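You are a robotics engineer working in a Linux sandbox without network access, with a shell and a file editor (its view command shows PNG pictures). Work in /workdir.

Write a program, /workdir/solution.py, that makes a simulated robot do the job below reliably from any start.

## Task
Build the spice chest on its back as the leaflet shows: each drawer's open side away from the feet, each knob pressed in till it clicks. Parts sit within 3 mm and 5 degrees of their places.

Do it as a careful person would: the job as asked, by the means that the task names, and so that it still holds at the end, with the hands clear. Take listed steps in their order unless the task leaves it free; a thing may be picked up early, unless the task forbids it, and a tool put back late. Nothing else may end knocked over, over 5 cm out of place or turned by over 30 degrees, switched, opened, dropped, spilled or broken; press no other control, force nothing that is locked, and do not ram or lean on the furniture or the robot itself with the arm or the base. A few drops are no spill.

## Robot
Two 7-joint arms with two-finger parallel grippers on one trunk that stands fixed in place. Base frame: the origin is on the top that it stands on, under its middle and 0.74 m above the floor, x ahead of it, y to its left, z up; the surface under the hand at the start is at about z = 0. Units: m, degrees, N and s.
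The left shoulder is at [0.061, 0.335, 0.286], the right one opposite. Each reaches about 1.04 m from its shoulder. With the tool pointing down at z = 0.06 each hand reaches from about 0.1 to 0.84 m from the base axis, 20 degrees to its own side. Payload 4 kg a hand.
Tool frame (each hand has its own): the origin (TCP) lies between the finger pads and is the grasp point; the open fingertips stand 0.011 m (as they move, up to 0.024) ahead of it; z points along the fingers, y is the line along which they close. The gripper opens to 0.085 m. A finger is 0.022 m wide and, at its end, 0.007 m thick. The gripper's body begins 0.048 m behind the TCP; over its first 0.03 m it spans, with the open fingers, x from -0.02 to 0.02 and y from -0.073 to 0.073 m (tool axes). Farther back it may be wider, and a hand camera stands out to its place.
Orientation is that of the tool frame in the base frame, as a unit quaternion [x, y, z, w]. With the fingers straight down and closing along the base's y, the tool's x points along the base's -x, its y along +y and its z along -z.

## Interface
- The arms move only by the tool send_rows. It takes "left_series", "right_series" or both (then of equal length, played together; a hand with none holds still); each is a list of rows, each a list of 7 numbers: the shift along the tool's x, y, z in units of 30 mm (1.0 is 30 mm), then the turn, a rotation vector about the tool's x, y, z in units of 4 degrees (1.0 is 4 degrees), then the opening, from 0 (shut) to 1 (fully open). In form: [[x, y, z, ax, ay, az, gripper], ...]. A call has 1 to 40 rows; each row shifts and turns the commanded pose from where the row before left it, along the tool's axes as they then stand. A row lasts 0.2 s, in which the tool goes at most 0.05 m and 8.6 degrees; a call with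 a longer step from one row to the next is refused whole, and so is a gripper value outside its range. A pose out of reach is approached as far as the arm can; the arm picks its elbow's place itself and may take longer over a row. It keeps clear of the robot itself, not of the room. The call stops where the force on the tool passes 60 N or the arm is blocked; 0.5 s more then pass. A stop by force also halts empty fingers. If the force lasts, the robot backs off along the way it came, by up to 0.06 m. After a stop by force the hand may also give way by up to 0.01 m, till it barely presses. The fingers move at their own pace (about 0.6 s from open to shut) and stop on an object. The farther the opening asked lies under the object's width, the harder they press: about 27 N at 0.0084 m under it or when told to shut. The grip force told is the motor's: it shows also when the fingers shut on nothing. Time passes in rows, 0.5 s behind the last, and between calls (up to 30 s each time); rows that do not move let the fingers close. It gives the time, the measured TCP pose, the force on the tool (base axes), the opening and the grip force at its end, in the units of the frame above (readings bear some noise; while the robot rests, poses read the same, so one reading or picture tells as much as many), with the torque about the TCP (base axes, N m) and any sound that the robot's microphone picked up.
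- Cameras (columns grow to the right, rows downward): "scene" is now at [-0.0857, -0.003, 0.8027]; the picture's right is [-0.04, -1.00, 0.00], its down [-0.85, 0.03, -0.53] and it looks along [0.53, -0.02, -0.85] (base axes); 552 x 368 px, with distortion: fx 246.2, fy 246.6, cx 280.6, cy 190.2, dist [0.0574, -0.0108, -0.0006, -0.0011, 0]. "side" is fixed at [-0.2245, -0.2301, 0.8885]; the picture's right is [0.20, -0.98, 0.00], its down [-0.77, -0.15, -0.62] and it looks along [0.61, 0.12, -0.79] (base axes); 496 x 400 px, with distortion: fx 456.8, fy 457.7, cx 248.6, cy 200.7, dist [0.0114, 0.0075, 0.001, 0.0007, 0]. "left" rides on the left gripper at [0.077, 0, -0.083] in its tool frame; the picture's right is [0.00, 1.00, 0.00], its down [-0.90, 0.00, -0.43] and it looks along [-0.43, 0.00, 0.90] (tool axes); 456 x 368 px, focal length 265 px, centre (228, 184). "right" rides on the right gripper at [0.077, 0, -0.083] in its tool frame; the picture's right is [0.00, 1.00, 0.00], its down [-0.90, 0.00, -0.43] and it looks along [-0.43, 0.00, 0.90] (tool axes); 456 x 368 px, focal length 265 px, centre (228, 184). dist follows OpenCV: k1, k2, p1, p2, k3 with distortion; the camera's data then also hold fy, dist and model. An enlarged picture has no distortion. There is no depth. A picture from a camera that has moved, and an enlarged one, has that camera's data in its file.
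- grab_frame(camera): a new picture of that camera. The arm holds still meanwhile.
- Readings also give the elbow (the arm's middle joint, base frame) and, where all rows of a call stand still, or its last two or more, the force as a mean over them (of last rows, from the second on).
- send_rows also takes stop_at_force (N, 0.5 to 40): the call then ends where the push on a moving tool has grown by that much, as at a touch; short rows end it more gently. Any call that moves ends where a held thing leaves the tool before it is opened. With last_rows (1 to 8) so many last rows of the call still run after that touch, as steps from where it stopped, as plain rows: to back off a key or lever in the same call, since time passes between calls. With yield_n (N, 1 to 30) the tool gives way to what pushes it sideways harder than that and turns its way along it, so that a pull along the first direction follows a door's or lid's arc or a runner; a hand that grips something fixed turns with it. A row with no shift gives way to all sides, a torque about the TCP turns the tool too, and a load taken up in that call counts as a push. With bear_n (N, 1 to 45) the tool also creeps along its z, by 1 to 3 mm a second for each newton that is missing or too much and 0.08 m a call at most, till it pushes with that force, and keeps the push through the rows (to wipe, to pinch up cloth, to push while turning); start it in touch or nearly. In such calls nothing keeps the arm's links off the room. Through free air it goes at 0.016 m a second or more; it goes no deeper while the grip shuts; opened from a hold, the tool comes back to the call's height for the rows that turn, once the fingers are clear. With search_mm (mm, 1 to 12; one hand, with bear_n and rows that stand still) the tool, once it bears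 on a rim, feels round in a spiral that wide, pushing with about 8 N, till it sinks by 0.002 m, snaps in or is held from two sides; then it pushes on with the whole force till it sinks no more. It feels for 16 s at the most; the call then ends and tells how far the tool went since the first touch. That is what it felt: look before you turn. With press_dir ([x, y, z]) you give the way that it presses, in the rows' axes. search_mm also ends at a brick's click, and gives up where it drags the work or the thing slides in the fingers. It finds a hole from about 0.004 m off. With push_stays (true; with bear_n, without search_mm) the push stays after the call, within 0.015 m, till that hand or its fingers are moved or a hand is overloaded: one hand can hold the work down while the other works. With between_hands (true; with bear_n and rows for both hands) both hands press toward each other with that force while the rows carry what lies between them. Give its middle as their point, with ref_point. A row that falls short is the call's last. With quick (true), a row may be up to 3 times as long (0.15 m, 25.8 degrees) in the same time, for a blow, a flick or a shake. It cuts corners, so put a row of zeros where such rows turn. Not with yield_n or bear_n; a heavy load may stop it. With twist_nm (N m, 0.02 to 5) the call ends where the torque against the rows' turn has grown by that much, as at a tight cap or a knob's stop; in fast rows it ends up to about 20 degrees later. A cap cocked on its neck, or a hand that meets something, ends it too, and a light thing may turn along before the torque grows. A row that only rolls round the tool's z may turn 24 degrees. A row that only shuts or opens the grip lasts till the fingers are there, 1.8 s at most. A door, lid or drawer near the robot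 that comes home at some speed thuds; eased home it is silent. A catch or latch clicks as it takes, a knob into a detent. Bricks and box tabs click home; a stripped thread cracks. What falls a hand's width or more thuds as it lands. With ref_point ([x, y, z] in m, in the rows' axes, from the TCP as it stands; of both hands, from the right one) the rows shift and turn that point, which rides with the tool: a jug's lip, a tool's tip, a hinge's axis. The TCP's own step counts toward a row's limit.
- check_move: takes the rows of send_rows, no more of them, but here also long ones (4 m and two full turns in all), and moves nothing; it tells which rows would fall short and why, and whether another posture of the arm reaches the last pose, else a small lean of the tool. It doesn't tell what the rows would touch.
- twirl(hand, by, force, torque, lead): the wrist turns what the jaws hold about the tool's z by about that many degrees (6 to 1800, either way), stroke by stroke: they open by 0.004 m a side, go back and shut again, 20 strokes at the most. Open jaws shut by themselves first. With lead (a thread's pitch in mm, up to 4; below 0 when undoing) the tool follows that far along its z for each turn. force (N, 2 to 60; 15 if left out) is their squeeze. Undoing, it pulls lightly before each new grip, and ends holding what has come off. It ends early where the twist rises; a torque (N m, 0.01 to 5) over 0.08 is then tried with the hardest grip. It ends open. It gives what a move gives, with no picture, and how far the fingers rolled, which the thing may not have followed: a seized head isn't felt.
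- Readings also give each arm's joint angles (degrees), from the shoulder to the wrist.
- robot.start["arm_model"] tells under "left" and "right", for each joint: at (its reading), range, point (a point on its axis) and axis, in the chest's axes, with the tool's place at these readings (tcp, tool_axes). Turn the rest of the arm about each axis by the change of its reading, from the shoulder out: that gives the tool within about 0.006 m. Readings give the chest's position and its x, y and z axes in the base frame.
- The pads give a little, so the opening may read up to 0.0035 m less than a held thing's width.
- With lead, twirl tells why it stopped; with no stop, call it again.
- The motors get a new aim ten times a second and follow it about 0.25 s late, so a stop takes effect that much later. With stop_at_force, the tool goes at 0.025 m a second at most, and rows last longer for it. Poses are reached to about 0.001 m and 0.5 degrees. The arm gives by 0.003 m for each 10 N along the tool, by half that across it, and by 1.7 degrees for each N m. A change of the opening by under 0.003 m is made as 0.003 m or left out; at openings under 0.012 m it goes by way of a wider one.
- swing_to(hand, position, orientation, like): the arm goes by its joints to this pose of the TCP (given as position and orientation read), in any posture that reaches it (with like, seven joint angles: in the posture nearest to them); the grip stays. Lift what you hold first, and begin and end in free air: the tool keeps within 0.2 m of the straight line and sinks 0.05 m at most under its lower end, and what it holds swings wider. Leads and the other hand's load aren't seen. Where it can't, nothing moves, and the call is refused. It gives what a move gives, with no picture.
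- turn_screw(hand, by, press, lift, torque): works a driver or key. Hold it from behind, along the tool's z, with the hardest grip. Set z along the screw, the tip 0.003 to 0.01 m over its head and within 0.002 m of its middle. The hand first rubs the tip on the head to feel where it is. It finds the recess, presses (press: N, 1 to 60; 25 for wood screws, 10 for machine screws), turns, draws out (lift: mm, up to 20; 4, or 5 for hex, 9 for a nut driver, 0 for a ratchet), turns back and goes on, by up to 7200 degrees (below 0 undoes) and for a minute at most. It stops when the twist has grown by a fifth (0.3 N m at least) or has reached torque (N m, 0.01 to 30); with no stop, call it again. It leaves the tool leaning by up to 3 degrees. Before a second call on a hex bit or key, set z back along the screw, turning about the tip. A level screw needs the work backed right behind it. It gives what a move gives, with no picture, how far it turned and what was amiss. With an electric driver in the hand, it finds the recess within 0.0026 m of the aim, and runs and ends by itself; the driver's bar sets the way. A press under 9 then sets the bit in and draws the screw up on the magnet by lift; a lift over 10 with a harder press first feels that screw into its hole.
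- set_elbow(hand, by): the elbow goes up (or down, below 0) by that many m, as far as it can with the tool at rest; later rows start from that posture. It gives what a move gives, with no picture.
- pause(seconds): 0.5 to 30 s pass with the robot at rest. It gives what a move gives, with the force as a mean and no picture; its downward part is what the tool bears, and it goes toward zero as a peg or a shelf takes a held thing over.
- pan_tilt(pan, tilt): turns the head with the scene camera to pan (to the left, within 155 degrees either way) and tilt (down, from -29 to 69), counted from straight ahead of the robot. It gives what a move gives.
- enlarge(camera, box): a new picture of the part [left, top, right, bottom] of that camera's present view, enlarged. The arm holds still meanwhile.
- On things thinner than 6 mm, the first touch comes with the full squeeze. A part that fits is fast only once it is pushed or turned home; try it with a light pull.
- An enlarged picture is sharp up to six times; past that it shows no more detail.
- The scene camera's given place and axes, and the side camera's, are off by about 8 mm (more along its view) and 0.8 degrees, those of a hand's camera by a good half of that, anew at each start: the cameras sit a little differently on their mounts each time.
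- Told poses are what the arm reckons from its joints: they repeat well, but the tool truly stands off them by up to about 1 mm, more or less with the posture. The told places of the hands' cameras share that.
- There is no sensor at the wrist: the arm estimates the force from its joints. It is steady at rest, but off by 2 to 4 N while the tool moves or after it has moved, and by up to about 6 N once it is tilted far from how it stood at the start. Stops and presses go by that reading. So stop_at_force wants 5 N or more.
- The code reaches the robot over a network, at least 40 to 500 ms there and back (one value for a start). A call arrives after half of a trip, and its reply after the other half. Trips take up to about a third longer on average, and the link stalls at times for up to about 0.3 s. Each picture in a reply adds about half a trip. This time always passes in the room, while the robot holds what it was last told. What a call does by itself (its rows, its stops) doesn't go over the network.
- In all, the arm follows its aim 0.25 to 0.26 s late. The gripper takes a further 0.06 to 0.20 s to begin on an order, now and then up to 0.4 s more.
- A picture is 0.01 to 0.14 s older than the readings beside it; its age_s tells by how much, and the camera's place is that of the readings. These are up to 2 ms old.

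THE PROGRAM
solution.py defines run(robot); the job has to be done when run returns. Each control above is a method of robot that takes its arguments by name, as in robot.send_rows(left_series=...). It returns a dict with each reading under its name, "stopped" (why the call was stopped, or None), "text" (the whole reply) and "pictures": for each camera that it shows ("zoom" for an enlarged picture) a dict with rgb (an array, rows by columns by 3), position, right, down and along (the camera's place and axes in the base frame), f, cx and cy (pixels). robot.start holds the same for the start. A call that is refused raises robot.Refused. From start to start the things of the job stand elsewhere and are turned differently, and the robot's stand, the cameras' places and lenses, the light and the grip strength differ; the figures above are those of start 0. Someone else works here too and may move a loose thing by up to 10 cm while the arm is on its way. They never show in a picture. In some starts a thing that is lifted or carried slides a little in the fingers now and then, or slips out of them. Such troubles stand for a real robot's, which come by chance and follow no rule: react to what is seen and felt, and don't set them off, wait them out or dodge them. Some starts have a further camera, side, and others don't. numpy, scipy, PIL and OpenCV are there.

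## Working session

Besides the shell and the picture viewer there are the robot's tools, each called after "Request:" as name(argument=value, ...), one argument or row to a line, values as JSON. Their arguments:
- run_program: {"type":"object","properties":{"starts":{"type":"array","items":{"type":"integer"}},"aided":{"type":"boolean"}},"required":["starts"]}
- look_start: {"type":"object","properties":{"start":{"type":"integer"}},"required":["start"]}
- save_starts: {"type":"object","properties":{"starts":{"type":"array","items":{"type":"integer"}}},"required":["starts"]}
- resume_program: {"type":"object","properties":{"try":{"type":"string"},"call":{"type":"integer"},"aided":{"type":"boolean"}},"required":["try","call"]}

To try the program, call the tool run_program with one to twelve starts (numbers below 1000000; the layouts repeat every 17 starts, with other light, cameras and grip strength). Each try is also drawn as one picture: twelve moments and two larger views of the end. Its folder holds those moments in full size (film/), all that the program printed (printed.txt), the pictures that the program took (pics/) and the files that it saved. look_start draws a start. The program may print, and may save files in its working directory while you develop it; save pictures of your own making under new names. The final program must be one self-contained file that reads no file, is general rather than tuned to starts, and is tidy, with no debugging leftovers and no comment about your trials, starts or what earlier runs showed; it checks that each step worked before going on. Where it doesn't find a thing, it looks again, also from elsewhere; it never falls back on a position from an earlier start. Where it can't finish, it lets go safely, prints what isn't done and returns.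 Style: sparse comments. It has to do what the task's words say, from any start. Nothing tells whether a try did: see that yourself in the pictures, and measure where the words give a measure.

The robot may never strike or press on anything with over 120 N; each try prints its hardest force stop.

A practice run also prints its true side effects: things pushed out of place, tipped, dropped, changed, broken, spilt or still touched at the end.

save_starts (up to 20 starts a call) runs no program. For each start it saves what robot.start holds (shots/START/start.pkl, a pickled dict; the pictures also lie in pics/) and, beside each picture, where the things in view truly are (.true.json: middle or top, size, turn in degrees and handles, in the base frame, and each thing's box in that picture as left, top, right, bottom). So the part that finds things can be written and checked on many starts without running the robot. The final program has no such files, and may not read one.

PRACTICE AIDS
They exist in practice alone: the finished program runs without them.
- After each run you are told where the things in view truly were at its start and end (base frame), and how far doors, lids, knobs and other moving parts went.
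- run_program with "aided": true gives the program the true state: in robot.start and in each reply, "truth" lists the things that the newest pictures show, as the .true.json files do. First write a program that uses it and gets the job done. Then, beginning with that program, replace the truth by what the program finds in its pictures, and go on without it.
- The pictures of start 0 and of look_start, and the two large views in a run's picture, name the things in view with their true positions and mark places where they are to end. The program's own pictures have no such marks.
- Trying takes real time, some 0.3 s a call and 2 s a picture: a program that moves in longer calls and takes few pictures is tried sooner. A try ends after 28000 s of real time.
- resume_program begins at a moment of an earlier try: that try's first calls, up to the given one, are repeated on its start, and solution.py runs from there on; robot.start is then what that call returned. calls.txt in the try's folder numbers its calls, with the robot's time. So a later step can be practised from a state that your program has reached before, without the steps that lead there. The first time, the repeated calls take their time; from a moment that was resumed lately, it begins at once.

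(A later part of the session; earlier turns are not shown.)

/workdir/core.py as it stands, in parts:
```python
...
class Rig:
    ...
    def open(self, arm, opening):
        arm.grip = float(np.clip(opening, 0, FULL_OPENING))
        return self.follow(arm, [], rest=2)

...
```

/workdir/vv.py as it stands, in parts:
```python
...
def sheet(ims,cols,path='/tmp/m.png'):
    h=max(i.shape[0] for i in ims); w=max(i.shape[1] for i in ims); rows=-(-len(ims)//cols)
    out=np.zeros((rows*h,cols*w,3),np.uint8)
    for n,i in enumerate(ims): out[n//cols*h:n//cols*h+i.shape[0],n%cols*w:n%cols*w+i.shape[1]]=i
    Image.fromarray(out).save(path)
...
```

Request:
run_program(
  starts=[32,33,34,35,36,37,38,39],
)

```text
start 32: the program ran to its end; ended at 1690 s after 769 calls; force stops 0; side effects: none; picture: runs/028_start32/film.png
truly, at the start (base frame, m): spice chest carcass middle [0.293, 0.227, 0.047], turned -90.0 degrees; single groove shelf middle [0.315, 0.507, 0.046], turned -90.0 degrees; double groove shelf middle [0.357, 0.508, 0.046], turned -90.0 degrees; wide divider middle [0.272, 0.552, 0.046], turned -90.0 degrees; narrow divider middle [0.273, 0.462, 0.046], turned -90.0 degrees; long drawer box middle [0.16, -0.058, 0.04], turned -101.0 degrees; deep drawer box middle [0.343, 0.02, 0.04], turned 113.0 degrees; deep drawer box middle [0.313, -0.089, 0.04], turned 40.0 degrees; shallow drawer box middle [0.468, 0.238, 0.04], turned -159.0 degrees; shallow drawer box middle [0.5, -0.129, 0.04], turned 148.0 degrees; turned walnut knob middle [0.132, 0.417, 0.008], turned 39.0 degrees; turned walnut knob middle [0.493, 0.327, 0.008], turned 17.0 degrees; turned walnut knob middle [0.198, 0.369, 0.008], turned 41.0 degrees;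 turned walnut knob middle [0.428, 0.444, 0.008], turned -12.0 degrees; turned walnut knob middle [0.193, 0.424, 0.008], turned 168.0 degrees; turned walnut knob middle [0.14, 0.16, 0.008], turned 83.0 degrees
truly, at the end (base frame, m): spice chest carcass middle [0.294, 0.227, 0.047], turned -90.0 degrees; single groove shelf middle [0.28, 0.227, 0.046], turned -90.0 degrees; double groove shelf middle [0.332, 0.227, 0.046], turned -90.0 degrees; wide divider middle [0.306, 0.227, 0.046], turned 180.0 degrees; narrow divider middle [0.354, 0.227, 0.046], turned 179.0 degrees; long drawer box middle [0.251, 0.227, 0.046], turned -90.0 degrees; deep drawer box middle [0.306, 0.271, 0.046], turned -90.0 degrees; deep drawer box middle [0.306, 0.184, 0.046], turned -90.0 degrees; shallow drawer box middle [0.354, 0.27, 0.046], turned -90.0 degrees; shallow drawer box middle [0.354, 0.184, 0.046], turned -90.0 degrees; turned walnut knob middle [0.354, 0.184, 0.093], turned 119.0 degrees; turned walnut knob middle [0.306, 0.271, 0.093], turned -32.0 degrees; turned walnut knob middle [0.251, 0.27, 0.093], turned -30.0 degrees; turned walnut knob middle [0.354, 0.27, 0.093], turned -46.0 degrees; turned walnut knob middle [0.306, 0.184, 0.093], turned 15.0 degrees; turned walnut knob middle [0.251, 0.183, 0.093], turned -45.0 degrees
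clock 1689.6 calls 769 pictures 136

start 33: the program ran to its end; ended at 1768 s after 728 calls; force stops 0; side effects: none; picture: runs/028_start33/film.png
truly, at the start (base frame, m): spice chest carcass middle [0.296, 0.23, 0.047], turned -90.0 degrees; single groove shelf middle [0.355, 0.494, 0.046], turned -93.0 degrees; double groove shelf middle [0.397, 0.492, 0.046], turned -93.0 degrees; wide divider middle [0.316, 0.541, 0.046], turned -93.0 degrees; narrow divider middle [0.311, 0.451, 0.046], turned -93.0 degrees; long drawer box middle [0.235, -0.077, 0.04], turned -105.0 degrees; deep drawer box middle [0.408, 0.061, 0.04], turned 140.0 degrees; deep drawer box middle [0.45, -0.058, 0.04], turned -133.0 degrees; shallow drawer box middle [0.131, 0.07, 0.04], turned 35.0 degrees; shallow drawer box middle [0.361, -0.214, 0.04], turned 80.0 degrees; turned walnut knob middle [0.211, 0.413, 0.008], turned -171.0 degrees; turned walnut knob middle [0.127, 0.487, 0.008], turned 60.0 degrees; turned walnut knob middle [0.451, 0.406, 0.008], turned -177.0 degrees; turned walnut knob middle [0.414, 0.271, 0.008], turned 98.0 degrees; turned walnut knob middle [0.15, 0.224, 0.008], turned -22.0 degrees; turned walnut knob middle [0.416, 0.359, 0.008], turned 149.0 degrees
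truly, at the end (base frame, m): spice chest carcass middle [0.295, 0.23, 0.047], turned -90.0 degrees; single groove shelf middle [0.281, 0.23, 0.046], turned -90.0 degrees; double groove shelf middle [0.333, 0.23, 0.046], turned -90.0 degrees; wide divider middle [0.307, 0.23, 0.046], turned 0.0 degrees; narrow divider middle [0.356, 0.23, 0.046], turned 0.0 degrees; long drawer box middle [0.252, 0.23, 0.046], turned -90.0 degrees; deep drawer box middle [0.307, 0.273, 0.046], turned -90.0 degrees; deep drawer box middle [0.308, 0.187, 0.046], turned -90.0 degrees; shallow drawer box middle [0.356, 0.273, 0.046], turned -90.0 degrees; shallow drawer box middle [0.356, 0.187, 0.046], turned -90.0 degrees; turned walnut knob middle [0.308, 0.187, 0.093], turned 17.0 degrees; turned walnut knob middle [0.356, 0.187, 0.093], turned 1.0 degrees; turned walnut knob middle [0.356, 0.273, 0.093], turned -30.0 degrees; turned walnut knob middle [0.252, 0.187, 0.093], turned 0.0 degrees; turned walnut knob middle [0.252, 0.274, 0.093], turned -34.0 degrees; turned walnut knob middle [0.307, 0.273, 0.093], turned -22.0 degrees
clock 1767.7 calls 728 pictures 135

start 34: the program did not end by itself; ended at 768 s after 449 calls; force stops 0; side effects: sc drawer1 is still touched; picture: runs/028_start34/film.png
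truly, at the start (base frame, m): spice chest carcass middle [0.444, 0.035, 0.047], turned 84.0 degrees; single groove shelf middle [0.176, 0.049, 0.046], turned 5.0 degrees; double groove shelf middle [0.172, 0.091, 0.046], turned 5.0 degrees; wide divider middle [0.135, 0.003, 0.046], turned 5.0 degrees; narrow divider middle [0.225, 0.012, 0.046], turned 5.0 degrees; long drawer box middle [0.807, 0.195, 0.04], turned -110.0 degrees; deep drawer box middle [0.681, -0.026, 0.04], turned 61.0 degrees; deep drawer box middle [0.819, -0.051, 0.04], turned 167.0 degrees; shallow drawer box middle [0.641, 0.07, 0.04], turned -178.0 degrees; shallow drawer box middle [0.655, -0.161, 0.04], turned -10.0 degrees; turned walnut knob middle [0.327, -0.124, 0.008], turned -148.0 degrees; turned walnut knob middle [0.136, -0.179, 0.008], turned -98.0 degrees; turned walnut knob middle [0.404, -0.197, 0.008], turned -27.0 degrees; turned walnut knob middle [0.286, -0.066, 0.008], turned -134.0 degrees; turned walnut knob middle [0.222, 0.157, 0.008], turned -122.0 degrees; turned walnut knob middle [0.096, -0.159, 0.008], turned -6.0 degrees
truly, at the end (base frame, m): spice chest carcass middle [0.442, 0.037, 0.047], turned 84.0 degrees; single groove shelf middle [0.455, 0.035, 0.046], turned 84.0 degrees; double groove shelf middle [0.403, 0.041, 0.046], turned 84.0 degrees; wide divider middle [0.429, 0.038, 0.046], turned -7.0 degrees; narrow divider middle [0.381, 0.043, 0.046], turned -6.0 degrees; long drawer box middle [0.484, 0.032, 0.117], turned 84.0 degrees; deep drawer box middle [0.681, -0.026, 0.04], turned 61.0 degrees; deep drawer box middle [0.819, -0.051, 0.04], turned 167.0 degrees; shallow drawer box middle [0.641, 0.07, 0.04], turned -178.0 degrees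; shallow drawer box middle [0.655, -0.161, 0.04], turned -10.0 degrees; turned walnut knob middle [0.327, -0.124, 0.008], turned -148.0 degrees; turned walnut knob middle [0.136, -0.179, 0.008], turned -98.0 degrees; turned walnut knob middle [0.404, -0.197, 0.008], turned -27.0 degrees; turned walnut knob middle [0.286, -0.066, 0.008], turned -134.0 degrees; turned walnut knob middle [0.222, 0.157, 0.008], turned -122.0 degrees; turned walnut knob middle [0.096, -0.159, 0.008], turned -6.0 degrees

start 35: the program ran to its end; ended at 1326 s after 645 calls; force stops 0; side effects: none; picture: runs/028_start35/film.png
truly, at the start (base frame, m): spice chest carcass middle [0.47, -0.004, 0.047], turned 0.0 degrees; single groove shelf middle [0.182, 0.079, 0.046], turned -15.0 degrees; double groove shelf middle [0.193, 0.12, 0.046], turned -15.0 degrees; wide divider middle [0.128, 0.05, 0.046], turned -15.0 degrees; narrow divider middle [0.215, 0.027, 0.046], turned -15.0 degrees; long drawer box middle [0.696, -0.022, 0.04], turned -59.0 degrees; deep drawer box middle [0.851, -0.115, 0.04], turned 149.0 degrees; deep drawer box middle [0.726, -0.234, 0.04], turned -102.0 degrees; shallow drawer box middle [0.431, -0.217, 0.04], turned -96.0 degrees; shallow drawer box middle [0.884, 0.048, 0.04], turned -76.0 degrees; turned walnut knob middle [0.335, 0.092, 0.008], turned -139.0 degrees; turned walnut knob middle [0.362, -0.19, 0.008], turned -152.0 degrees; turned walnut knob middle [0.108, -0.088, 0.008], turned -152.0 degrees; turned walnut knob middle [0.305, -0.065, 0.009], turned 157.0 degrees; turned walnut knob middle [0.32, -0.153, 0.008], turned 38.0 degrees; turned walnut knob middle [0.273, -0.216, 0.008], turned -130.0 degrees
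truly, at the end (base frame, m): spice chest carcass middle [0.47, -0.005, 0.047], turned 0.0 degrees; single groove shelf middle [0.47, -0.018, 0.046], turned 0.0 degrees; double groove shelf middle [0.47, 0.034, 0.046], turned 0.0 degrees; wide divider middle [0.47, 0.008, 0.046], turned 90.0 degrees; narrow divider middle [0.47, 0.056, 0.046], turned -90.0 degrees; long drawer box middle [0.471, -0.048, 0.046], turned 0.0 degrees; deep drawer box middle [0.514, 0.008, 0.046], turned 0.0 degrees; deep drawer box middle [0.427, 0.008, 0.046], turned 0.0 degrees; shallow drawer box middle [0.427, 0.056, 0.046], turned 0.0 degrees; shallow drawer box middle [0.514, 0.056, 0.046], turned 0.0 degrees; turned walnut knob middle [0.427, 0.008, 0.093], turned -38.0 degrees; turned walnut knob middle [0.514, -0.048, 0.093], turned 89.0 degrees; turned walnut knob middle [0.514, 0.056, 0.093], turned 90.0 degrees; turned walnut knob middle [0.427, -0.048, 0.093], turned -90.0 degrees; turned walnut knob middle [0.514, 0.008, 0.093], turned -16.0 degrees; turned walnut knob middle [0.427, 0.056, 0.093], turned -31.0 degrees
clock 1326.4 calls 645 pictures 123

start 36: the program ran to its end; ended at 1743 s after 769 calls; force stops 0; side effects: none; picture: runs/028_start36/film.png
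truly, at the start (base frame, m): spice chest carcass middle [0.207, 0.16, 0.047], turned 7.0 degrees; single groove shelf middle [0.435, 0.497, 0.046], turned -82.0 degrees; double groove shelf middle [0.477, 0.502, 0.046], turned -82.0 degrees; wide divider middle [0.387, 0.536, 0.046], turned -82.0 degrees; narrow divider middle [0.399, 0.447, 0.046], turned -82.0 degrees; long drawer box middle [0.175, -0.058, 0.04], turned -104.0 degrees; deep drawer box middle [0.41, 0.113, 0.04], turned 93.0 degrees; deep drawer box middle [0.288, -0.04, 0.04], turned -69.0 degrees; shallow drawer box middle [0.438, -0.05, 0.04], turned 11.0 degrees; shallow drawer box middle [0.375, -0.21, 0.04], turned -78.0 degrees; turned walnut knob middle [0.157, 0.543, 0.008], turned 94.0 degrees; turned walnut knob middle [0.239, 0.361, 0.008], turned -5.0 degrees; turned walnut knob middle [0.385, 0.303, 0.008], turned -56.0 degrees; turned walnut knob middle [0.105, 0.511, 0.008], turned 74.0 degrees; turned walnut knob middle [0.122, 0.423, 0.008], turned -37.0 degrees; turned walnut knob middle [0.377, 0.357, 0.008], turned 131.0 degrees
truly, at the end (base frame, m): spice chest carcass middle [0.205, 0.16, 0.047], turned 7.0 degrees; single groove shelf middle [0.207, 0.146, 0.046], turned 7.0 degrees; double groove shelf middle [0.201, 0.198, 0.046], turned 7.0 degrees; wide divider middle [0.204, 0.172, 0.046], turned -83.0 degrees; narrow divider middle [0.197, 0.22, 0.046], turned -83.0 degrees; long drawer box middle [0.211, 0.116, 0.046], turned 7.0 degrees; deep drawer box middle [0.247, 0.178, 0.046], turned 7.0 degrees; deep drawer box middle [0.162, 0.166, 0.046], turned 7.0 degrees; shallow drawer box middle [0.155, 0.214, 0.046], turned 7.0 degrees; shallow drawer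 box middle [0.241, 0.225, 0.046], turned 7.0 degrees; turned walnut knob middle [0.155, 0.214, 0.093], turned 22.0 degrees; turned walnut knob middle [0.241, 0.225, 0.093], turned 4.0 degrees; turned walnut knob middle [0.168, 0.111, 0.093], turned -83.0 degrees; turned walnut knob middle [0.247, 0.178, 0.093], turned -161.0 degrees; turned walnut knob middle [0.162, 0.166, 0.093], turned -67.0 degrees; turned walnut knob middle [0.255, 0.122, 0.093], turned 93.0 degrees
clock 1743.2 calls 769 pictures 143

start 37: the program ran to its end; ended at 5199 s after 1901 calls; force stops 0; side effects: none; picture: runs/028_start37/film.png
truly, at the start (base frame, m): spice chest carcass middle [0.274, 0.23, 0.047], turned -81.0 degrees; single groove shelf middle [0.399, 0.493, 0.046], turned -88.0 degrees; double groove shelf middle [0.441, 0.495, 0.046], turned -88.0 degrees; wide divider middle [0.355, 0.537, 0.046], turned -88.0 degrees; narrow divider middle [0.359, 0.447, 0.046], turned -88.0 degrees; long drawer box middle [0.17, -0.063, 0.04], turned 67.0 degrees; deep drawer box middle [0.47, 0.196, 0.04], turned -33.0 degrees; deep drawer box middle [0.288, -0.186, 0.04], turned 142.0 degrees; shallow drawer box middle [0.366, -0.01, 0.04], turned -45.0 degrees; shallow drawer box middle [0.473, -0.078, 0.04], turned 26.0 degrees; turned walnut knob middle [0.205, 0.392, 0.008], turned 132.0 degrees; turned walnut knob middle [0.306, 0.627, 0.008], turned 25.0 degrees; turned walnut knob middle [0.457, 0.368, 0.008], turned -27.0 degrees; turned walnut knob middle [0.126, 0.238, 0.008], turned -109.0 degrees; shelf rack middle [0.399, 0.493, 0.01], turned -88.0 degrees; leaflet middle [0.629, 0.23, 0.133], turned -90.0 degrees
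truly, at the end (base frame, m): spice chest carcass middle [0.275, 0.23, 0.047], turned -81.0 degrees; single groove shelf middle [0.262, 0.229, 0.046], turned -81.0 degrees; double groove shelf middle [0.313, 0.236, 0.046], turned -81.0 degrees; wide divider middle [0.287, 0.233, 0.046], turned 8.0 degrees; narrow divider middle [0.334, 0.24, 0.046], turned 9.0 degrees; long drawer box middle [0.232, 0.224, 0.046], turned -81.0 degrees; deep drawer box middle [0.281, 0.276, 0.046], turned -81.0 degrees; deep drawer box middle [0.294, 0.19, 0.046], turned -81.0 degrees; shallow drawer box middle [0.328, 0.282, 0.046], turned -81.0 degrees; shallow drawer box middle [0.341, 0.197, 0.046], turned -81.0 degrees; turned walnut knob middle [0.205, 0.392, 0.008], turned 132.0 degrees; turned walnut knob middle [0.306, 0.627, 0.008], turned 25.0 degrees; turned walnut knob middle [0.457, 0.368, 0.008], turned -27.0 degrees; turned walnut knob middle [0.126, 0.238, 0.008], turned -109.0 degrees; knob block middle [0.222, 0.481, 0.009], turned -93.0 degrees
   raise Trouble(f'a {shape.name} is not in its place' + ''.join(f': {last}' for last in troubles[-1:]))
<run_path>.Trouble: a shallow drawer is not in its place: a shallow drawer is not where it was

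clock 5198.5 calls 1900 pictures 479

start 38: the program ran to its end; ended at 1361 s after 652 calls; force stops 0; side effects: none; picture: runs/028_start38/film.png
truly, at the start (base frame, m): spice chest carcass middle [0.296, 0.23, 0.047], turned -90.0 degrees; single groove shelf middle [0.321, 0.496, 0.046], turned -92.0 degrees; double groove shelf middle [0.363, 0.494, 0.046], turned -92.0 degrees; wide divider middle [0.281, 0.542, 0.046], turned -92.0 degrees; narrow divider middle [0.277, 0.453, 0.046], turned -92.0 degrees; long drawer box middle [0.135, 0.012, 0.04], turned -72.0 degrees; deep drawer box middle [0.296, 0.003, 0.04], turned -23.0 degrees; deep drawer box middle [0.51, 0.034, 0.04], turned 14.0 degrees; shallow drawer box middle [0.444, 0.18, 0.04], turned -111.0 degrees; shallow drawer box middle [0.522, -0.121, 0.04], turned 31.0 degrees; turned walnut knob middle [0.187, 0.632, 0.008], turned -50.0 degrees; turned walnut knob middle [0.437, 0.445, 0.008], turned 98.0 degrees; turned walnut knob middle [0.176, 0.312, 0.008], turned -45.0 degrees; turned walnut knob middle [0.094, 0.397, 0.008], turned -158.0 degrees; turned walnut knob middle [0.124, 0.511, 0.008], turned 171.0 degrees; turned walnut knob middle [0.121, 0.593, 0.008], turned 121.0 degrees
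truly, at the end (base frame, m): spice chest carcass middle [0.296, 0.23, 0.047], turned -90.0 degrees; single groove shelf middle [0.282, 0.23, 0.046], turned -90.0 degrees; double groove shelf middle [0.334, 0.23, 0.046], turned -90.0 degrees; wide divider middle [0.308, 0.231, 0.046], turned 0.0 degrees; narrow divider middle [0.356, 0.23, 0.046], turned 0.0 degrees; long drawer box middle [0.253, 0.23, 0.046], turned -90.0 degrees; deep drawer box middle [0.308, 0.274, 0.046], turned -90.0 degrees; deep drawer box middle [0.308, 0.187, 0.046], turned -90.0 degrees; shallow drawer box middle [0.356, 0.274, 0.046], turned -90.0 degrees; shallow drawer box middle [0.356, 0.186, 0.046], turned -90.0 degrees; turned walnut knob middle [0.356, 0.274, 0.093], turned -31.0 degrees; turned walnut knob middle [0.308, 0.274, 0.093], turned -45.0 degrees; turned walnut knob middle [0.253, 0.273, 0.093], turned 0.0 degrees; turned walnut knob middle [0.253, 0.186, 0.093], turned -45.0 degrees; turned walnut knob middle [0.308, 0.187, 0.093], turned -47.0 degrees; turned walnut knob middle [0.356, 0.186, 0.093], turned -45.0 degrees
clock 1360.5 calls 652 pictures 123

start 39: the program ran to its end; ended at 1217 s after 658 calls; force stops 0; side effects: none; picture: runs/028_start39/film.png
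truly, at the start (base frame, m): spice chest carcass middle [0.275, 0.141, 0.047], turned 178.0 degrees; single groove shelf middle [0.393, 0.458, 0.046], turned -104.0 degrees; double groove shelf middle [0.434, 0.448, 0.046], turned -104.0 degrees; wide divider middle [0.363, 0.511, 0.046], turned -104.0 degrees; narrow divider middle [0.342, 0.424, 0.046], turned -104.0 degrees; long drawer box middle [0.116, -0.021, 0.04], turned -96.0 degrees; deep drawer box middle [0.367, -0.04, 0.04], turned 152.0 degrees; deep drawer box middle [0.45, -0.191, 0.04], turned 145.0 degrees; shallow drawer box middle [0.244, -0.17, 0.04], turned -93.0 degrees; shallow drawer box middle [0.428, 0.144, 0.04], turned -111.0 degrees; turned walnut knob middle [0.359, 0.625, 0.008], turned 62.0 degrees; turned walnut knob middle [0.1, 0.162, 0.008], turned 140.0 degrees; turned walnut knob middle [0.456, 0.307, 0.008], turned 177.0 degrees; turned walnut knob middle [0.135, 0.55, 0.008], turned 62.0 degrees; turned walnut knob middle [0.226, 0.597, 0.008], turned 114.0 degrees; turned walnut knob middle [0.129, 0.576, 0.008], turned -99.0 degrees
truly, at the end (base frame, m): spice chest carcass middle [0.274, 0.141, 0.047], turned 179.0 degrees; single groove shelf middle [0.274, 0.154, 0.046], turned 179.0 degrees; double groove shelf middle [0.273, 0.102, 0.046], turned -1.0 degrees; wide divider middle [0.274, 0.128, 0.046], turned -92.0 degrees; narrow divider middle [0.272, 0.08, 0.046], turned -91.0 degrees; long drawer box middle [0.275, 0.185, 0.046], turned 179.0 degrees; deep drawer box middle [0.317, 0.127, 0.046], turned 179.0 degrees; deep drawer box middle [0.231, 0.129, 0.046], turned 178.0 degrees; shallow drawer box middle [0.229, 0.081, 0.046], turned 179.0 degrees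; shallow drawer box middle [0.315, 0.079, 0.046], turned 179.0 degrees; turned walnut knob middle [0.231, 0.129, 0.093], turned -62.0 degrees; turned walnut knob middle [0.231, 0.186, 0.093], turned 14.0 degrees; turned walnut knob middle [0.318, 0.184, 0.093], turned -46.0 degrees; turned walnut knob middle [0.315, 0.079, 0.093], turned -2.0 degrees; turned walnut knob middle [0.317, 0.127, 0.093], turned -40.0 degrees; turned walnut knob middle [0.229, 0.081, 0.093], turned -77.0 degrees
clock 1217.2 calls 658 pictures 136
```

```bash
cd /workdir; ls runs/028_start34; cat runs/028_start34/printed.txt | tail -20; tail -5 runs/028_start34/calls.txt; tail -30 runs/028_start34/log.txt | cut -c1-200
```

```text
calls.txt
film
film.png
log.txt
pics
printed.txt
solution.py
states.pkl
445 761.4 s enlarge
446 763.7 s send_rows
447 767.2 s send_rows
448 767.3 s grab_frame
449 767.5 s enlarge
[388 665s] down -1.4625 [ 0.1 -1.3 -2.4]
[391 667s] chest 0.9781 [441.31  35.88  -0.  ] 83.8603
[392 667s] chest 1.0 [442.18  35.86   0.57] 83.724
[392 667s] hold 2 0.6587 [ 0.61 -0.54  1.01 -0.07 -0.52 -0.01] 0.6587
[395 670s] chest 0.9795 [441.22  35.87  -0.3 ] 83.8787
[396 670s] chest 1.0 [442.18  35.89   0.52] 83.7148
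[396 670s] hold 2 0.6812 [ 0.04 -0.03 -0.29 -0.11  0.06 -0.1 ] 0.6812
[397 672s] near 0 [-0.25 -0.54 -0.23] [ 0.03 -0.03 -0.07]
  call 398 send_rows stopped in row 14 (left hand): the force on the tool changed by as much as was asked; the commanded pose now lies on the row's line, as far along as the tool got
[398 676s] down -2.5669 [-0.2 -0.2 -0.5]
[399 678s] down -2.5669 [-2.   1.7  9.4]
[403 681s] chest 1.0 [441.12  36.07  -0.2 ] 83.8112
[404 681s] chest 1.0 [442.17  35.75   0.5 ] 83.7027
[404 681s] hold 2 0.706 [ 0.24  0.11  0.09 -0.13 -0.09 -0.01] 0.706
[404 681s] TROUBLE the long drawer does not go in
[417 716s] set down [ 1.22 -0.48 -0.08] [ 0.7 -0.9  1.1]
[420 720s] plan long drawer left 0.0 1.0  
[423 723s] sight 0.9804 0.0 [-0.55 -2.52  0.05  0.   -0.    0.48]
[428 728s] near 4 [-0.62 -0.42 -0.16] [0.23 0.12 0.14]
[430 732s] grip 0.0508 0.051 [-0.55 -0.58  0.34  0.23  0.12  0.14]
[440 758s] chest 0.9627 [441.27  36.13  -0.01] 83.9144
[441 758s] chest 1.0 [442.09  35.95   0.44] 83.7065
[441 758s] hold 2 0.7258 [-0.62  0.67  0.28 -0.07 -0.22  0.03] 0.7258
[444 761s] chest 0.9366 [441.23  36.01  -0.06] 83.8891
[445 761s] chest 1.0 [442.09  35.99   0.44] 83.6898
[445 761s] hold 2 0.7941 [ 0.24 -0.41 -0.05 -0.03 -0.03  0.07] 0.7941
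[446 764s] near 0 [-0.22 -0.25  0.18] [ 0.1  -0.24 -0.3 ]
[447 767s] down -9.2782 [ 0.5 -0.8 -1.7]
[448 767s] chest 0.9456 [441.33  35.8   -0.09] 83.8782
[449 767s] chest 1.0 [442.02  35.99   0.45] 83.7003
```

```bash
cd /workdir && ./br.sh 028_start37 | cut -c1-160 | head -50
```

```text
== 028_start37
289/5 home 0.9425 [ 0.11  0.4  -1.98 -0.01  0.54 -0.2 ]
309/6 hold 1 0.8581 [ 0.01  0.25 -6.14  0.1  -0.44 -0.08] 0.4067
341/7 home 0.649 [ 0.04 -0.06 -0.79  0.01  0.29  0.01]
367/8 home 0.5298 [-0.05 -0.26 -0.81  0.01 -0.45 -0.01]
389/8 review [0.34 0.2  0.06] shallow drawer
389/8 block 0.2734 [205.4  400.14   8.75]
389/8 seek shallow drawer ([132.0, 401.0, 128.0], -174, 92) 0.6846 0.0 1.0
389/8 plan shallow drawer left 6.4999 1.0 stopover 
393/8 sight 0.256 0.3708 [ 0.06 -0.1  -0.01  0.1  -0.36 -0.11]
393/8 TROUBLE a shallow drawer is not where it was
412/8 review [0.13 0.4  0.13] shallow drawer
412/8 block 0.6801 [221.32 481.62   8.84]
412/8 seek shallow drawer ([-33.0, 550.0, 182.0], 73, 47) 0.6207 0.0328 1.4219
412/8 plan shallow drawer left 5.2337 1.0 stopover 
416/8 sight 0.0655 1.0 [ 0.18 -0.31 -0.31  0.48  0.3  -0.08]
416/8 TROUBLE a shallow drawer is not where it was
434/8 review [-0.03  0.55  0.18] shallow drawer
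434/8 seek shallow drawer ([-193.0, 527.0, 149.0], -90, 12) 0.5412 0.1456 2.9219
451/8 review [-0.11  0.65  0.02] shallow drawer
451/8 block 0.0 None
451/8 seek shallow drawer ([-295.0, 638.0, 213.0], 88, 7) 0.5079 0.0485 0.9219
471/8 review [-0.19  0.27  0.02] shallow drawer
471/8 block 0.0 None
471/8 seek shallow drawer ([-380.0, 322.0, 227.0], -82, 54) 0.5 0.068 0.6875
488/8 review [-0.11  0.26  0.02] shallow drawer
488/8 block 0.0 None
488/8 seek shallow drawer ([-230.0, 194.0, 208.0], -73, 41) 0.6107 0.4444 1.625
507/8 review [-0.11  0.53  0.02] shallow drawer
507/8 block 0.0 None
507/8 seek shallow drawer ([-276.0, 425.0, 239.0], 21, 70) 0.6316 0.2857 0.4375
REFUSED swing_to it found no way there; nothing moved
527/8 route right NONE [-71.   4.  10.  91.  -1.  85.   1.] [141.  -5.   0. 129.  25.  44. 113.] [ 0.12 -0.67  0.37] [0.2]
531/8 route right NONE [ 56.  44. -53.  75.  56.  85.  69.] [141.  -5.   0. 129.  25.  44. 113.] [0.25 0.2  0.24] [0.04]
532/8 route right NONE [ 56.  44. -53.  75.  56.  85.  69.] [141.  -5.   0. 129.  25.  44. 113.] [0.25 0.2  0.24] [0.04]
533/8 route right NONE [ 56.  44. -53.  75.  56.  84.  68.] [145.  22.   0.  96.  21.  73.  57.] [0.25 0.2  0.24] [0.04]
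534/8 route right NONE [ 56.  44. -53.  75.  56.  84.  68.] [145.  22.   0.  96.  21.  73.  57.] [0.25 0.2  0.24] [0.04]
535/8 route right NONE [ 56.  44. -53.  75.  56.  85.  69.] [145.  22.   0.  96.  21.  73.  57.] [0.24 0.2  0.24] [0.04]
536/8 route right NONE [ 56.  44. -53.  75.  56.  85.  69.] [137.  34.   0.  77.  15.  86.  39.] [0.24 0.2  0.24] [0.04]
537/8 route right NONE [ 56.  44. -53.  75.  56.  85.  69.] [137.  34.   0.  77.  15.  86.  39.] [0.25 0.2  0.24] [0.04]
538/8 route right NONE [ 56.  44. -53.  75.  56.  85.  69.] [137.  34.   0.  77.  15.  86.  39.] [0.25 0.2  0.24] [0.04]
539/8 review [-0.11  0.03  0.02] shallow drawer
539/8 block 0.0 None
539/8 seek shallow drawer ([-209.0, 130.0, 174.0], -163, 67) 0.5857 0.2954 1.0625
581/8 review [-0.15 -0.34  0.02] shallow drawer
581/8 block 0.0 None
581/8 seek shallow drawer ([-279.0, -244.0, 149.0], -5, 77) 0.4268 0.2223 2.8594
599/8 review [-0.15 -0.26  0.02] shallow drawer
599/8 block 0.0 None
599/8 seek shallow drawer ([-229.0, -262.0, 194.0], 176, 125) 0.4734 0.4993 3.8125Traceback (most recent call last):
  File "<stdin>", line 20, in <module>
BrokenPipeError: [Errno 32] Broken pipe
```

```bash
cd /workdir && free -m; cat /sys/fs/cgroup/memory.max /sys/fs/cgroup/memory.peak /sys/fs/cgroup/memory.events 2>/dev/null; dmesg 2>/dev/null | tail -5; awk '/step 4/{f=1} f' runs/028_start34/log.txt | grep -v "chest\|  call" | cut -c1-150 | head -60
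```

```text
               total        used        free      shared  buff/cache   available
Mem:            3984         327        3379          13         509        3657
Swap:              0           0           0
[253 455s] step 4
[259 470s] hollow long drawer 1 1.0 0.0108
[259 470s] plan long drawer left 6.0 1.0  
[262 476s] sight 0.5055 0.3704 [ 4.96 -7.14 -0.02 -0.02  0.01 -0.24]
[262 476s] TROUBLE a long drawer is not where it was
[281 512s] review [0.81 0.19 0.04] long drawer
[281 512s] block 0.0 None
[285 519s] hollow long drawer -1 0.9825 0.0239
[285 519s] plan long drawer left 5.0 1.0  
[291 535s] sight 0.9252 0.0 [-0.75 -0.22  0.07 -0.01  0.01  0.08]
[293 537s] near 1 [ 0.19  0.52 -0.07] [0.04 0.   0.03]
[295 542s] grip 0.0528 0.051 [ 0.05  0.7  -0.33  0.2  -0.03  0.03]
[307 570s] hold 2 0.4563 [-1.8   0.31 -1.98 -0.04  0.39 -0.09] 0.4563
[311 574s] hold 2 0.5352 [-1.36  0.07 -1.24 -0.04  1.2   0.08] 0.5352
[313 577s] near 1 [ 0.34 -0.34 -0.59] [ 0.16 -0.19  0.09]
[314 580s] down -3.0035 [-0.1 -0.6  0.2]
[315 582s] down -3.0035 [-1.5  0.2  8.4]
[320 585s] hold 2 0.4824 [ 0.09 -0.09 -0.14  0.   -0.1  -0.13] 0.4824
[324 588s] hold 2 0.5022 [ 0.11 -0.17  0.25 -0.03 -0.19  0.  ] 0.5022
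[326 592s] near 1 [-0.42  0.05  0.02] [-0.11  0.02 -0.14]
[327 595s] down -2.4211 [-0.6 -0.8 -0.5]
[328 597s] down -2.7211 [-2.  -0.3  8.7]
[333 600s] hold 2 0.5 [ 0.82  0.38  0.65 -0.03 -0.74  0.12] 0.5
[337 603s] hold 2 0.4681 [ 0.05 -0.44 -0.39 -0.03  0.05 -0.08] 0.4681
[338 605s] near 0 [ 0.45 -0.14  0.05] [0.   0.14 0.29]
[339 608s] down -2.6579 [ 0.1 -0.6  0.5]
[340 610s] down -2.9579 [-0.2  0.5  0.5]
[344 612s] hold 2 0.4945 [ 1.25 -0.05  1.11 -0.01 -0.84 -0.06] 0.4945
[348 616s] hold 2 0.4735 [-0.3   0.34 -0.1  -0.06  0.12 -0.1 ] 0.4735
[349 618s] near 0 [-0.06  0.09  0.17] [ 0.1  -0.11 -0.11]
[350 621s] down -4.3635 [-0.4 -0.8 -0.3]
[351 623s] down -4.4635 [-2.5  0.5  6.7]
[356 626s] hold 2 0.5507 [-1.49 -0.23  0.07  0.    1.23  0.29] 0.5507
[360 629s] hold 2 0.5253 [-0.02 -0.01 -0.26 -0.03  0.16  0.01] 0.5253
[362 632s] near 1 [-0.61  0.17  0.47] [-0.02  0.24 -0.29]
[363 636s] down -4.5698 [-0.8 -1.8 -0.3]
[364 637s] down -4.5698 [-2.4 -0.2  6.6]
[369 640s] hold 2 0.5764 [-1.27 -0.08  0.35 -0.06  1.02  0.19] 0.5764
[373 645s] hold 2 0.6162 [ 0.3  -0.38 -0.12 -0.04 -0.09 -0.06] 0.6162
[374 647s] near 0 [-0.09  0.23 -0.21] [0.27 0.1  0.13]
[375 650s] down -2.5878 [ 0.5 -1.  -1.8]
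[376 652s] down -3.9878 [-1.3 -0.7  6. ]
[381 655s] hold 2 0.4978 [-0.55  0.04  0.61 -0.1   0.16  0.1 ] 0.4978
[385 658s] hold 2 0.5099 [-0.28  0.22 -0.44 -0.12  0.3  -0.13] 0.5099
[387 662s] near 1 [ 0.31 -0.53  0.36] [ 0.14 -0.07  0.16]
[388 665s] down -1.4625 [ 0.1 -1.3 -2.4]
[392 667s] hold 2 0.6587 [ 0.61 -0.54  1.01 -0.07 -0.52 -0.01] 0.6587
[396 670s] hold 2 0.6812 [ 0.04 -0.03 -0.29 -0.11  0.06 -0.1 ] 0.6812
[397 672s] near 0 [-0.25 -0.54 -0.23] [ 0.03 -0.03 -0.07]
[398 676s] down -2.5669 [-0.2 -0.2 -0.5]
[399 678s] down -2.5669 [-2.   1.7  9.4]
[404 681s] hold 2 0.706 [ 0.24  0.11  0.09 -0.13 -0.09 -0.01] 0.706
[404 681s] TROUBLE the long drawer does not go in
[417 716s] set down [ 1.22 -0.48 -0.08] [ 0.7 -0.9  1.1]
[420 720s] plan long drawer left 0.0 1.0  
[423 723s] sight 0.9804 0.0 [-0.55 -2.52  0.05  0.   -0.    0.48]
[428 728s] near 4 [-0.62 -0.42 -0.16] [0.23 0.12 0.14]
[430 732s] grip 0.0508 0.051 [-0.55 -0.58  0.34  0.23  0.12  0.14]
[441 758s] hold 2 0.7258 [-0.62  0.67  0.28 -0.07 -0.22  0.03] 0.7258
[445 761s] hold 2 0.7941 [ 0.24 -0.41 -0.05 -0.03 -0.03  0.07] 0.7941
```

```bash
cd /workdir && ./br.sh 028_start32 028_start33 028_start35 028_start36 028_start38 028_start39 | grep -v "block 0.0" | cut -c1-150; ./br.sh 028_start34 | cut -c1-150 | head -30
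```

```text
== 028_start32
66/ block 0.7095 [168.02 516.48   8.7 ]
154/2 TROUBLE a wide divider slipped out of the left hand
168/2 review [0.27 0.55 0.16] wide divider
168/2 retrace narrow divider 0.4809 False
168/2 seek wide divider ([271.0, 486.0, 29.0], -173, 90) 0.8581 0.0 3.1579
168/2 seek narrow divider ([272.0, 368.0, 19.0], 32, 90) 0.8136 0.0 4.4643
168/2 plan wide divider left 4.9758 1.0 stopover 
  call 180 send_rows heard: thud stopped in row 8 (left hand): the held thing left the tool
180/2 TROUBLE a wide divider slipped out of the left hand
196/2 review [0.31 0.46 0.15] wide divider
196/2 block 0.716 [166.23 516.48   8.69]
196/2 seek wide divider ([274.0, 505.0, 24.0], -152, 89) 0.5693 0.0 5.0
196/2 plan wide divider left 6.2949 1.0 stopover 
211/2 hold 1 0.596 [ 0.75 -1.83 -1.24  0.96 -0.65 -0.  ] 0.596
253/3 plan narrow divider left 4.7546 1.0 stopover 
454/7 home 0.6358 [-0.01 -0.04 -0.65  0.   -0.24  0.07]
480/9 plan knob left 5.3333 1.0 stopover 
531/10 plan knob right 4.0 1.0 stopover 
610/12 plan knob left 5.3333 1.0 stopover 
697/14 plan knob left 5.3333 1.0 stopover 
748/14 down -2.1175 [0.8 1.  1.9]
749/14 down -1.8175 [-0.6 -0.9  9.8]
last [761 1666s] thumb [ 0.12  1.29 -0.37] [-1.3 -2.  18. ] snap
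== 028_start33
76/14 block 0.6957 [226.41 498.86   8.79]
170/2 down -4.7644 [ 0.8 -0.5  1.6]
171/2 down -5.0644 [ 0.  -0.8  2. ]
306/6 sight 0.0462 0.9844 [-9.77 -6.55  0.   -0.01  0.   -5.86]
306/6 TROUBLE a deep drawer is not where it was
311/6 TROUBLE a deep drawer is not where it was
337/6 review [0.84 0.01 0.04] deep drawer
337/6 seek deep drawer ([774.0, 180.0, 51.0], -141, 95) 0.7327 0.1707 3.7812
361/6 review [ 0.45 -0.06  0.04] deep drawer
415/7 home 0.5695 [ 0.08  0.13 -0.68 -0.01  0.33 -0.01]
443/8 home 0.5762 [ 0.09 -0.15 -0.12  0.    0.22 -0.  ]
443/9 plan knob right 4.0 1.0 stopover 
492/10 plan knob left 5.184 1.0 stopover 
584/12 plan knob left 6.2856 1.0 stopover 
589/12 sight 0.9675 0.1111 [-0.62 -0.67  1.96  1.81  1.28  0.  ]
670/14 plan knob left 4.6667 1.0 stopover 
last [720 1742s] thumb [0.53 1.63 0.14] [-4.1 -2.9 19.7] snap
== 028_start35
285/6 plan deep drawer right 3.0 1.0 stopover 
395/9 plan knob left 5.2856 1.0 stopover 
424/9 sight 1.0 0.0 [ -0.6    4.7    2.24 -35.42   0.51  -7.66]
485/11 plan knob right 5.184 1.0 stopover 
last [637 1306s] thumb [1.26 1.64 0.32] [-3.4 -1.8 20.3] snap
== 028_start36
64/14 block 0.7139 [222.17 494.06   8.62]
133/1 down -5.2323 [0.1 0.5 0. ]
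170/2 down -4.4014 [-1.6  0.3 -0.8]
171/2 down -4.7014 [-1.7  0.2 -1. ]
  call 202 send_rows heard: thud stopped in row 5 (left hand): the held thing left the tool
202/3 TROUBLE a narrow divider slipped out of the left hand
217/3 review [0.38 0.37 0.2 ] narrow divider
217/3 seek narrow divider ([440.0, 345.0, 3.0], -151, 90) 0.9339 0.0 5.0
217/3 plan narrow divider left 5.1193 1.0  meeting
249/3 route left NONE [-72.   4.   9.  91.  -1.  85.   1.] [152.  20.   0. 112.  16.  98.  15.] [0.12 0.67 0.37] [-0.]
253/3 swept left [0.01 0.64] [ -8.  52. -50.  24. -12. 107. -94.] [  1.  48.  -2.  24. -51. 112. -86.] left hand out of reach, approached as far as th
253/3 route left NONE [ -8.  52. -50.  24. -12. 107. -94.] [152.  20.   0. 112.  16.  98.  15.] [0.61 0.09 0.46] [-0.07]
254/3 swept left [0.01 0.64] [ -8.  52. -50.  24. -12. 107. -94.] [  1.  48.  -2.  24. -51. 112. -86.] left hand out of reach, approached as far as th
254/3 route left NONE [ -8.  52. -50.  24. -12. 107. -94.] [152.  20.   0. 112.  16.  98.  15.] [0.61 0.09 0.46] [-0.07]
255/3 swept left [0.01 0.64] [ -8.  52. -50.  24. -12. 107. -94.] [  1.  48.  -2.  24. -51. 112. -86.] left hand out of reach, approached as far as th
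372/7 hold 1 0.8803 [-0.31  0.41 -4.71 -0.   -0.78  0.16] 0.6571
381/7 home 0.649 [ 0.06  0.13 -0.38 -0.   -0.02  0.  ]
413/8 home 0.6071 [-0.15 -0.03 -0.34  0.   -0.43 -0.  ]
413/9 plan knob left 4.6667 1.0 stopover 
  call 431 send_rows heard: thud stopped in row 12 (left hand): the held thing left the tool
431/9 TROUBLE a knob slipped out of the left hand
450/9 review [ 0.36 -0.07  0.18] knob
450/9 plan knob left 5.2856 1.0 stopover 
534/11 plan knob left 5.3333 1.0 stopover 
571/11 down -0.6114 [-2.6 -0.1  1.4]
581/12 plan knob left 4.6667 1.0 stopover 
  call 594 send_rows heard: thud, thud stopped in row 11 (left hand): the held thing left the tool
594/12 TROUBLE a knob slipped out of the left hand
615/12 review [ 0.38 -0.06  0.18] knob
615/12 plan knob left 5.184 1.0 stopover 
671/13 plan knob left 5.184 1.0 stopover 
last [764 1728s] thumb [ 0.89 -0.49 -0.44] [-1.4 -0.4  0.9] snap
== 028_start38
243/3 hold 2 0.616 [ 0.16  0.01  0.52 -0.04 -0.24  0.31] 0.616
399/9 plan knob right 6.5 0.5 stopover 
485/11 plan knob left 4.0 1.0 stopover 
last [647 1346s] thumb [ 0.89 -0.57 -0.38] [ 0.2 -1.1  1.9] snap
== 028_start39
169/2 down -4.2429 [2.7 1.4 0.1]
170/2 down -5.0429 [ 1.   2.8 10.2]
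181/2 down -4.7243 [ 1.4  0.4 -0.7]
182/2 down -4.8243 [ 1.4 -0.8  0. ]
193/2 down 0.2538 [1.4 0.3 0.4]
388/8 home 0.617 [-0.23  0.05 -0.53 -0.   -0.21  0.06]
416/10 plan knob left 6.5 1.0 stopover 
545/13 plan knob left 4.6667 1.0 stopover 
553/13 plan knob left 4.6667 1.0 stopover 
last [652 1202s] thumb [ 0.67 -0.38 -0.19] [2.2 1.9 1.3] snap
== 028_start34
180/2 down -4.0121 [ 1.1 -0.5 -0.3]
181/2 down -4.6121 [-0.8  1.2  8.2]
192/2 down -4.1201 [ 0.3 -0.5 -0.7]
193/2 down -4.6201 [-1.5  0.7  7.9]
204/2 down -3.8012 [-1.3 -0.7 -0.3]
205/2 down -4.2012 [-2.9  0.7  8.1]
262/4 sight 0.5055 0.3704 [ 4.96 -7.14 -0.02 -0.02  0.01 -0.24]
262/4 TROUBLE a long drawer is not where it was
281/4 review [0.81 0.19 0.04] long drawer
281/4 block 0.0 None
307/4 hold 2 0.4563 [-1.8   0.31 -1.98 -0.04  0.39 -0.09] 0.4563
311/4 hold 2 0.5352 [-1.36  0.07 -1.24 -0.04  1.2   0.08] 0.5352
314/4 down -3.0035 [-0.1 -0.6  0.2]
315/4 down -3.0035 [-1.5  0.2  8.4]
320/4 hold 2 0.4824 [ 0.09 -0.09 -0.14  0.   -0.1  -0.13] 0.4824
324/4 hold 2 0.5022 [ 0.11 -0.17  0.25 -0.03 -0.19  0.  ] 0.5022
327/4 down -2.4211 [-0.6 -0.8 -0.5]
328/4 down -2.7211 [-2.  -0.3  8.7]
333/4 hold 2 0.5 [ 0.82  0.38  0.65 -0.03 -0.74  0.12] 0.5
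337/4 hold 2 0.4681 [ 0.05 -0.44 -0.39 -0.03  0.05 -0.08] 0.4681
339/4 down -2.6579 [ 0.1 -0.6  0.5]
340/4 down -2.9579 [-0.2  0.5  0.5]
344/4 hold 2 0.4945 [ 1.25 -0.05  1.11 -0.01 -0.84 -0.06] 0.4945
348/4 hold 2 0.4735 [-0.3   0.34 -0.1  -0.06  0.12 -0.1 ] 0.4735
350/4 down -4.3635 [-0.4 -0.8 -0.3]
351/4 down -4.4635 [-2.5  0.5  6.7]
356/4 hold 2 0.5507 [-1.49 -0.23  0.07  0.    1.23  0.29] 0.5507
360/4 hold 2 0.5253 [-0.02 -0.01 -0.26 -0.03  0.16  0.01] 0.5253
363/4 down -4.5698 [-0.8 -1.8 -0.3]
```

```bash
cd /workdir && ls runs/028_start34/pics | wc -l; ls runs/028_start34/pics | grep png | sed -n '52,75p' | tr '\n' ' '; sed -n '304,312p' runs/028_start34/calls.txt; grep -n "grab_frame\|enlarge" runs/028_start34/calls.txt | awk -F'[: ]' '{print NR":"$2}' | sed -n '60,85p' | tr '\n' ' '
```

```text
252
221_left.png 222_zoom.png 225_left.png 226_zoom.png 234_left.png 235_zoom.png 238_left.png 239_zoom.png 246_left.png 247_zoom.png 251_left.png 252_zoom.png 255_left.png 256_zoom.png 260_left.png 261_zoom.png 268_zoom.png 279_left.png 280_zoom.png 283_left.png 284_zoom.png 287_left.png 288_zoom.png 292_left.png 304 569.1 s swing_to
305 570.5 s send_rows
306 570.6 s grab_frame
307 570.7 s enlarge
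308 573.0 s send_rows
309 573.8 s send_rows
310 573.9 s grab_frame
311 574.0 s enlarge
312 576.1 s send_rows
60:217 61:218 62:222 63:223 64:229 65:239 66:240 67:243 68:244 69:247 70:248 71:252 72:253 73:259 74:262 75:265 76:269 77:275 78:277 79:281 80:285 81:291 82:306 83:307 84:310 85:311 
```

```bash
cd /workdir && ls runs/028_start34/pics | grep png | sed -n '76,90p' | tr '\n' ' '; cat > t_tmp.py <<'E'
from vv import *
fs=sorted(f for f in glob.glob('runs/028_start34/pics/*.png'))
sel=fs[73:74]+fs[80:85]
print(sel)
sheet([np.array(Image.open(f).convert('RGB')) for f in sel],3)
E
python3 t_tmp.py
```

```text
293_zoom.png 300_zoom.png 303_zoom.png 306_left.png 311_left.png 317_left.png 319_left.png 323_left.png 328_zoom.png 334_zoom.png 350_left.png 351_zoom.png 355_left.png 356_zoom.png 364_left.png ['runs/028_start34/pics/288_zoom.png', 'runs/028_start34/pics/317_left.png', 'runs/028_start34/pics/319_left.png', 'runs/028_start34/pics/323_left.png', 'runs/028_start34/pics/328_zoom.png', 'runs/028_start34/pics/334_zoom.png']
```

View /tmp/m.png

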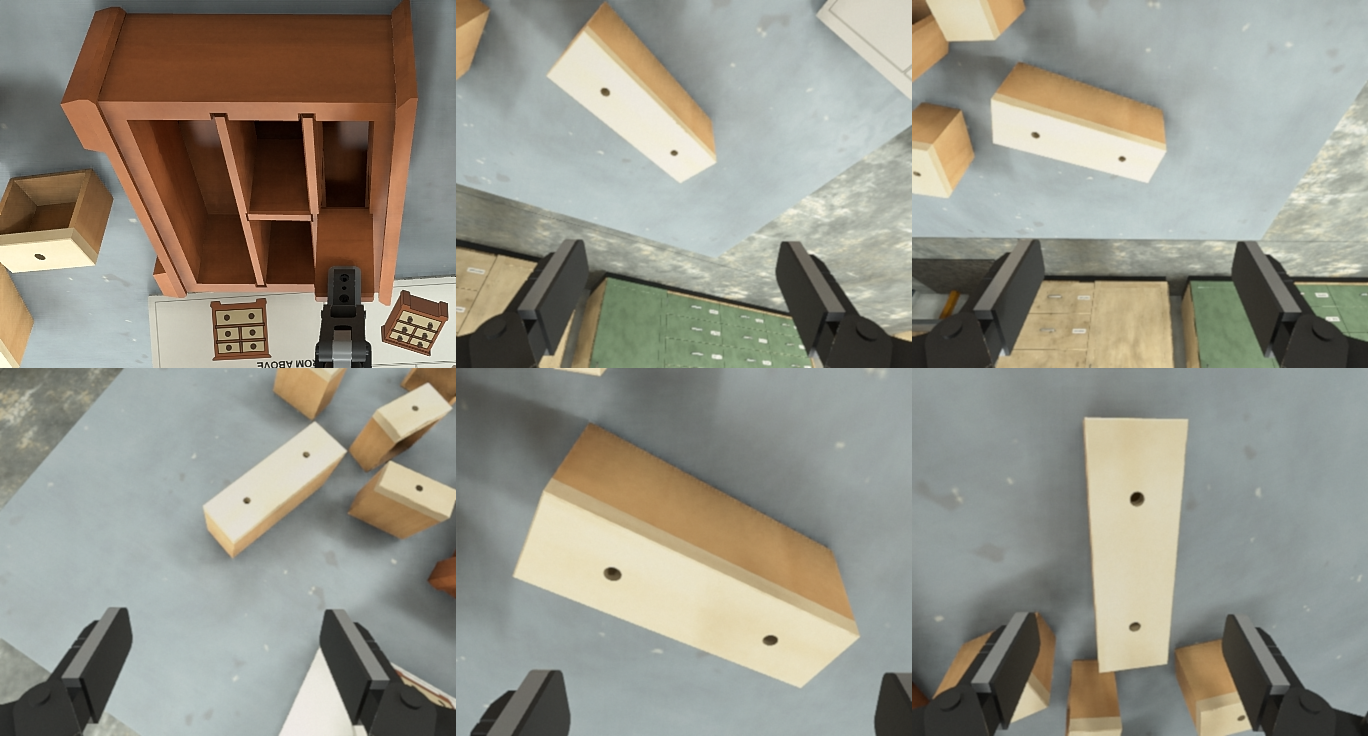

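```bash
cd /workdir && cat > t_tmp.py <<'E'
from vv import *
sel=['runs/028_start34/pics/'+f for f in '300_zoom.png 303_zoom.png 350_left.png 351_zoom.png 355_left.png 356_zoom.png'.split()]
sheet([np.array(Image.open(f).convert('RGB')) for f in sel],3)
E
python3 t_tmp.py
```

```text
(no output)
```

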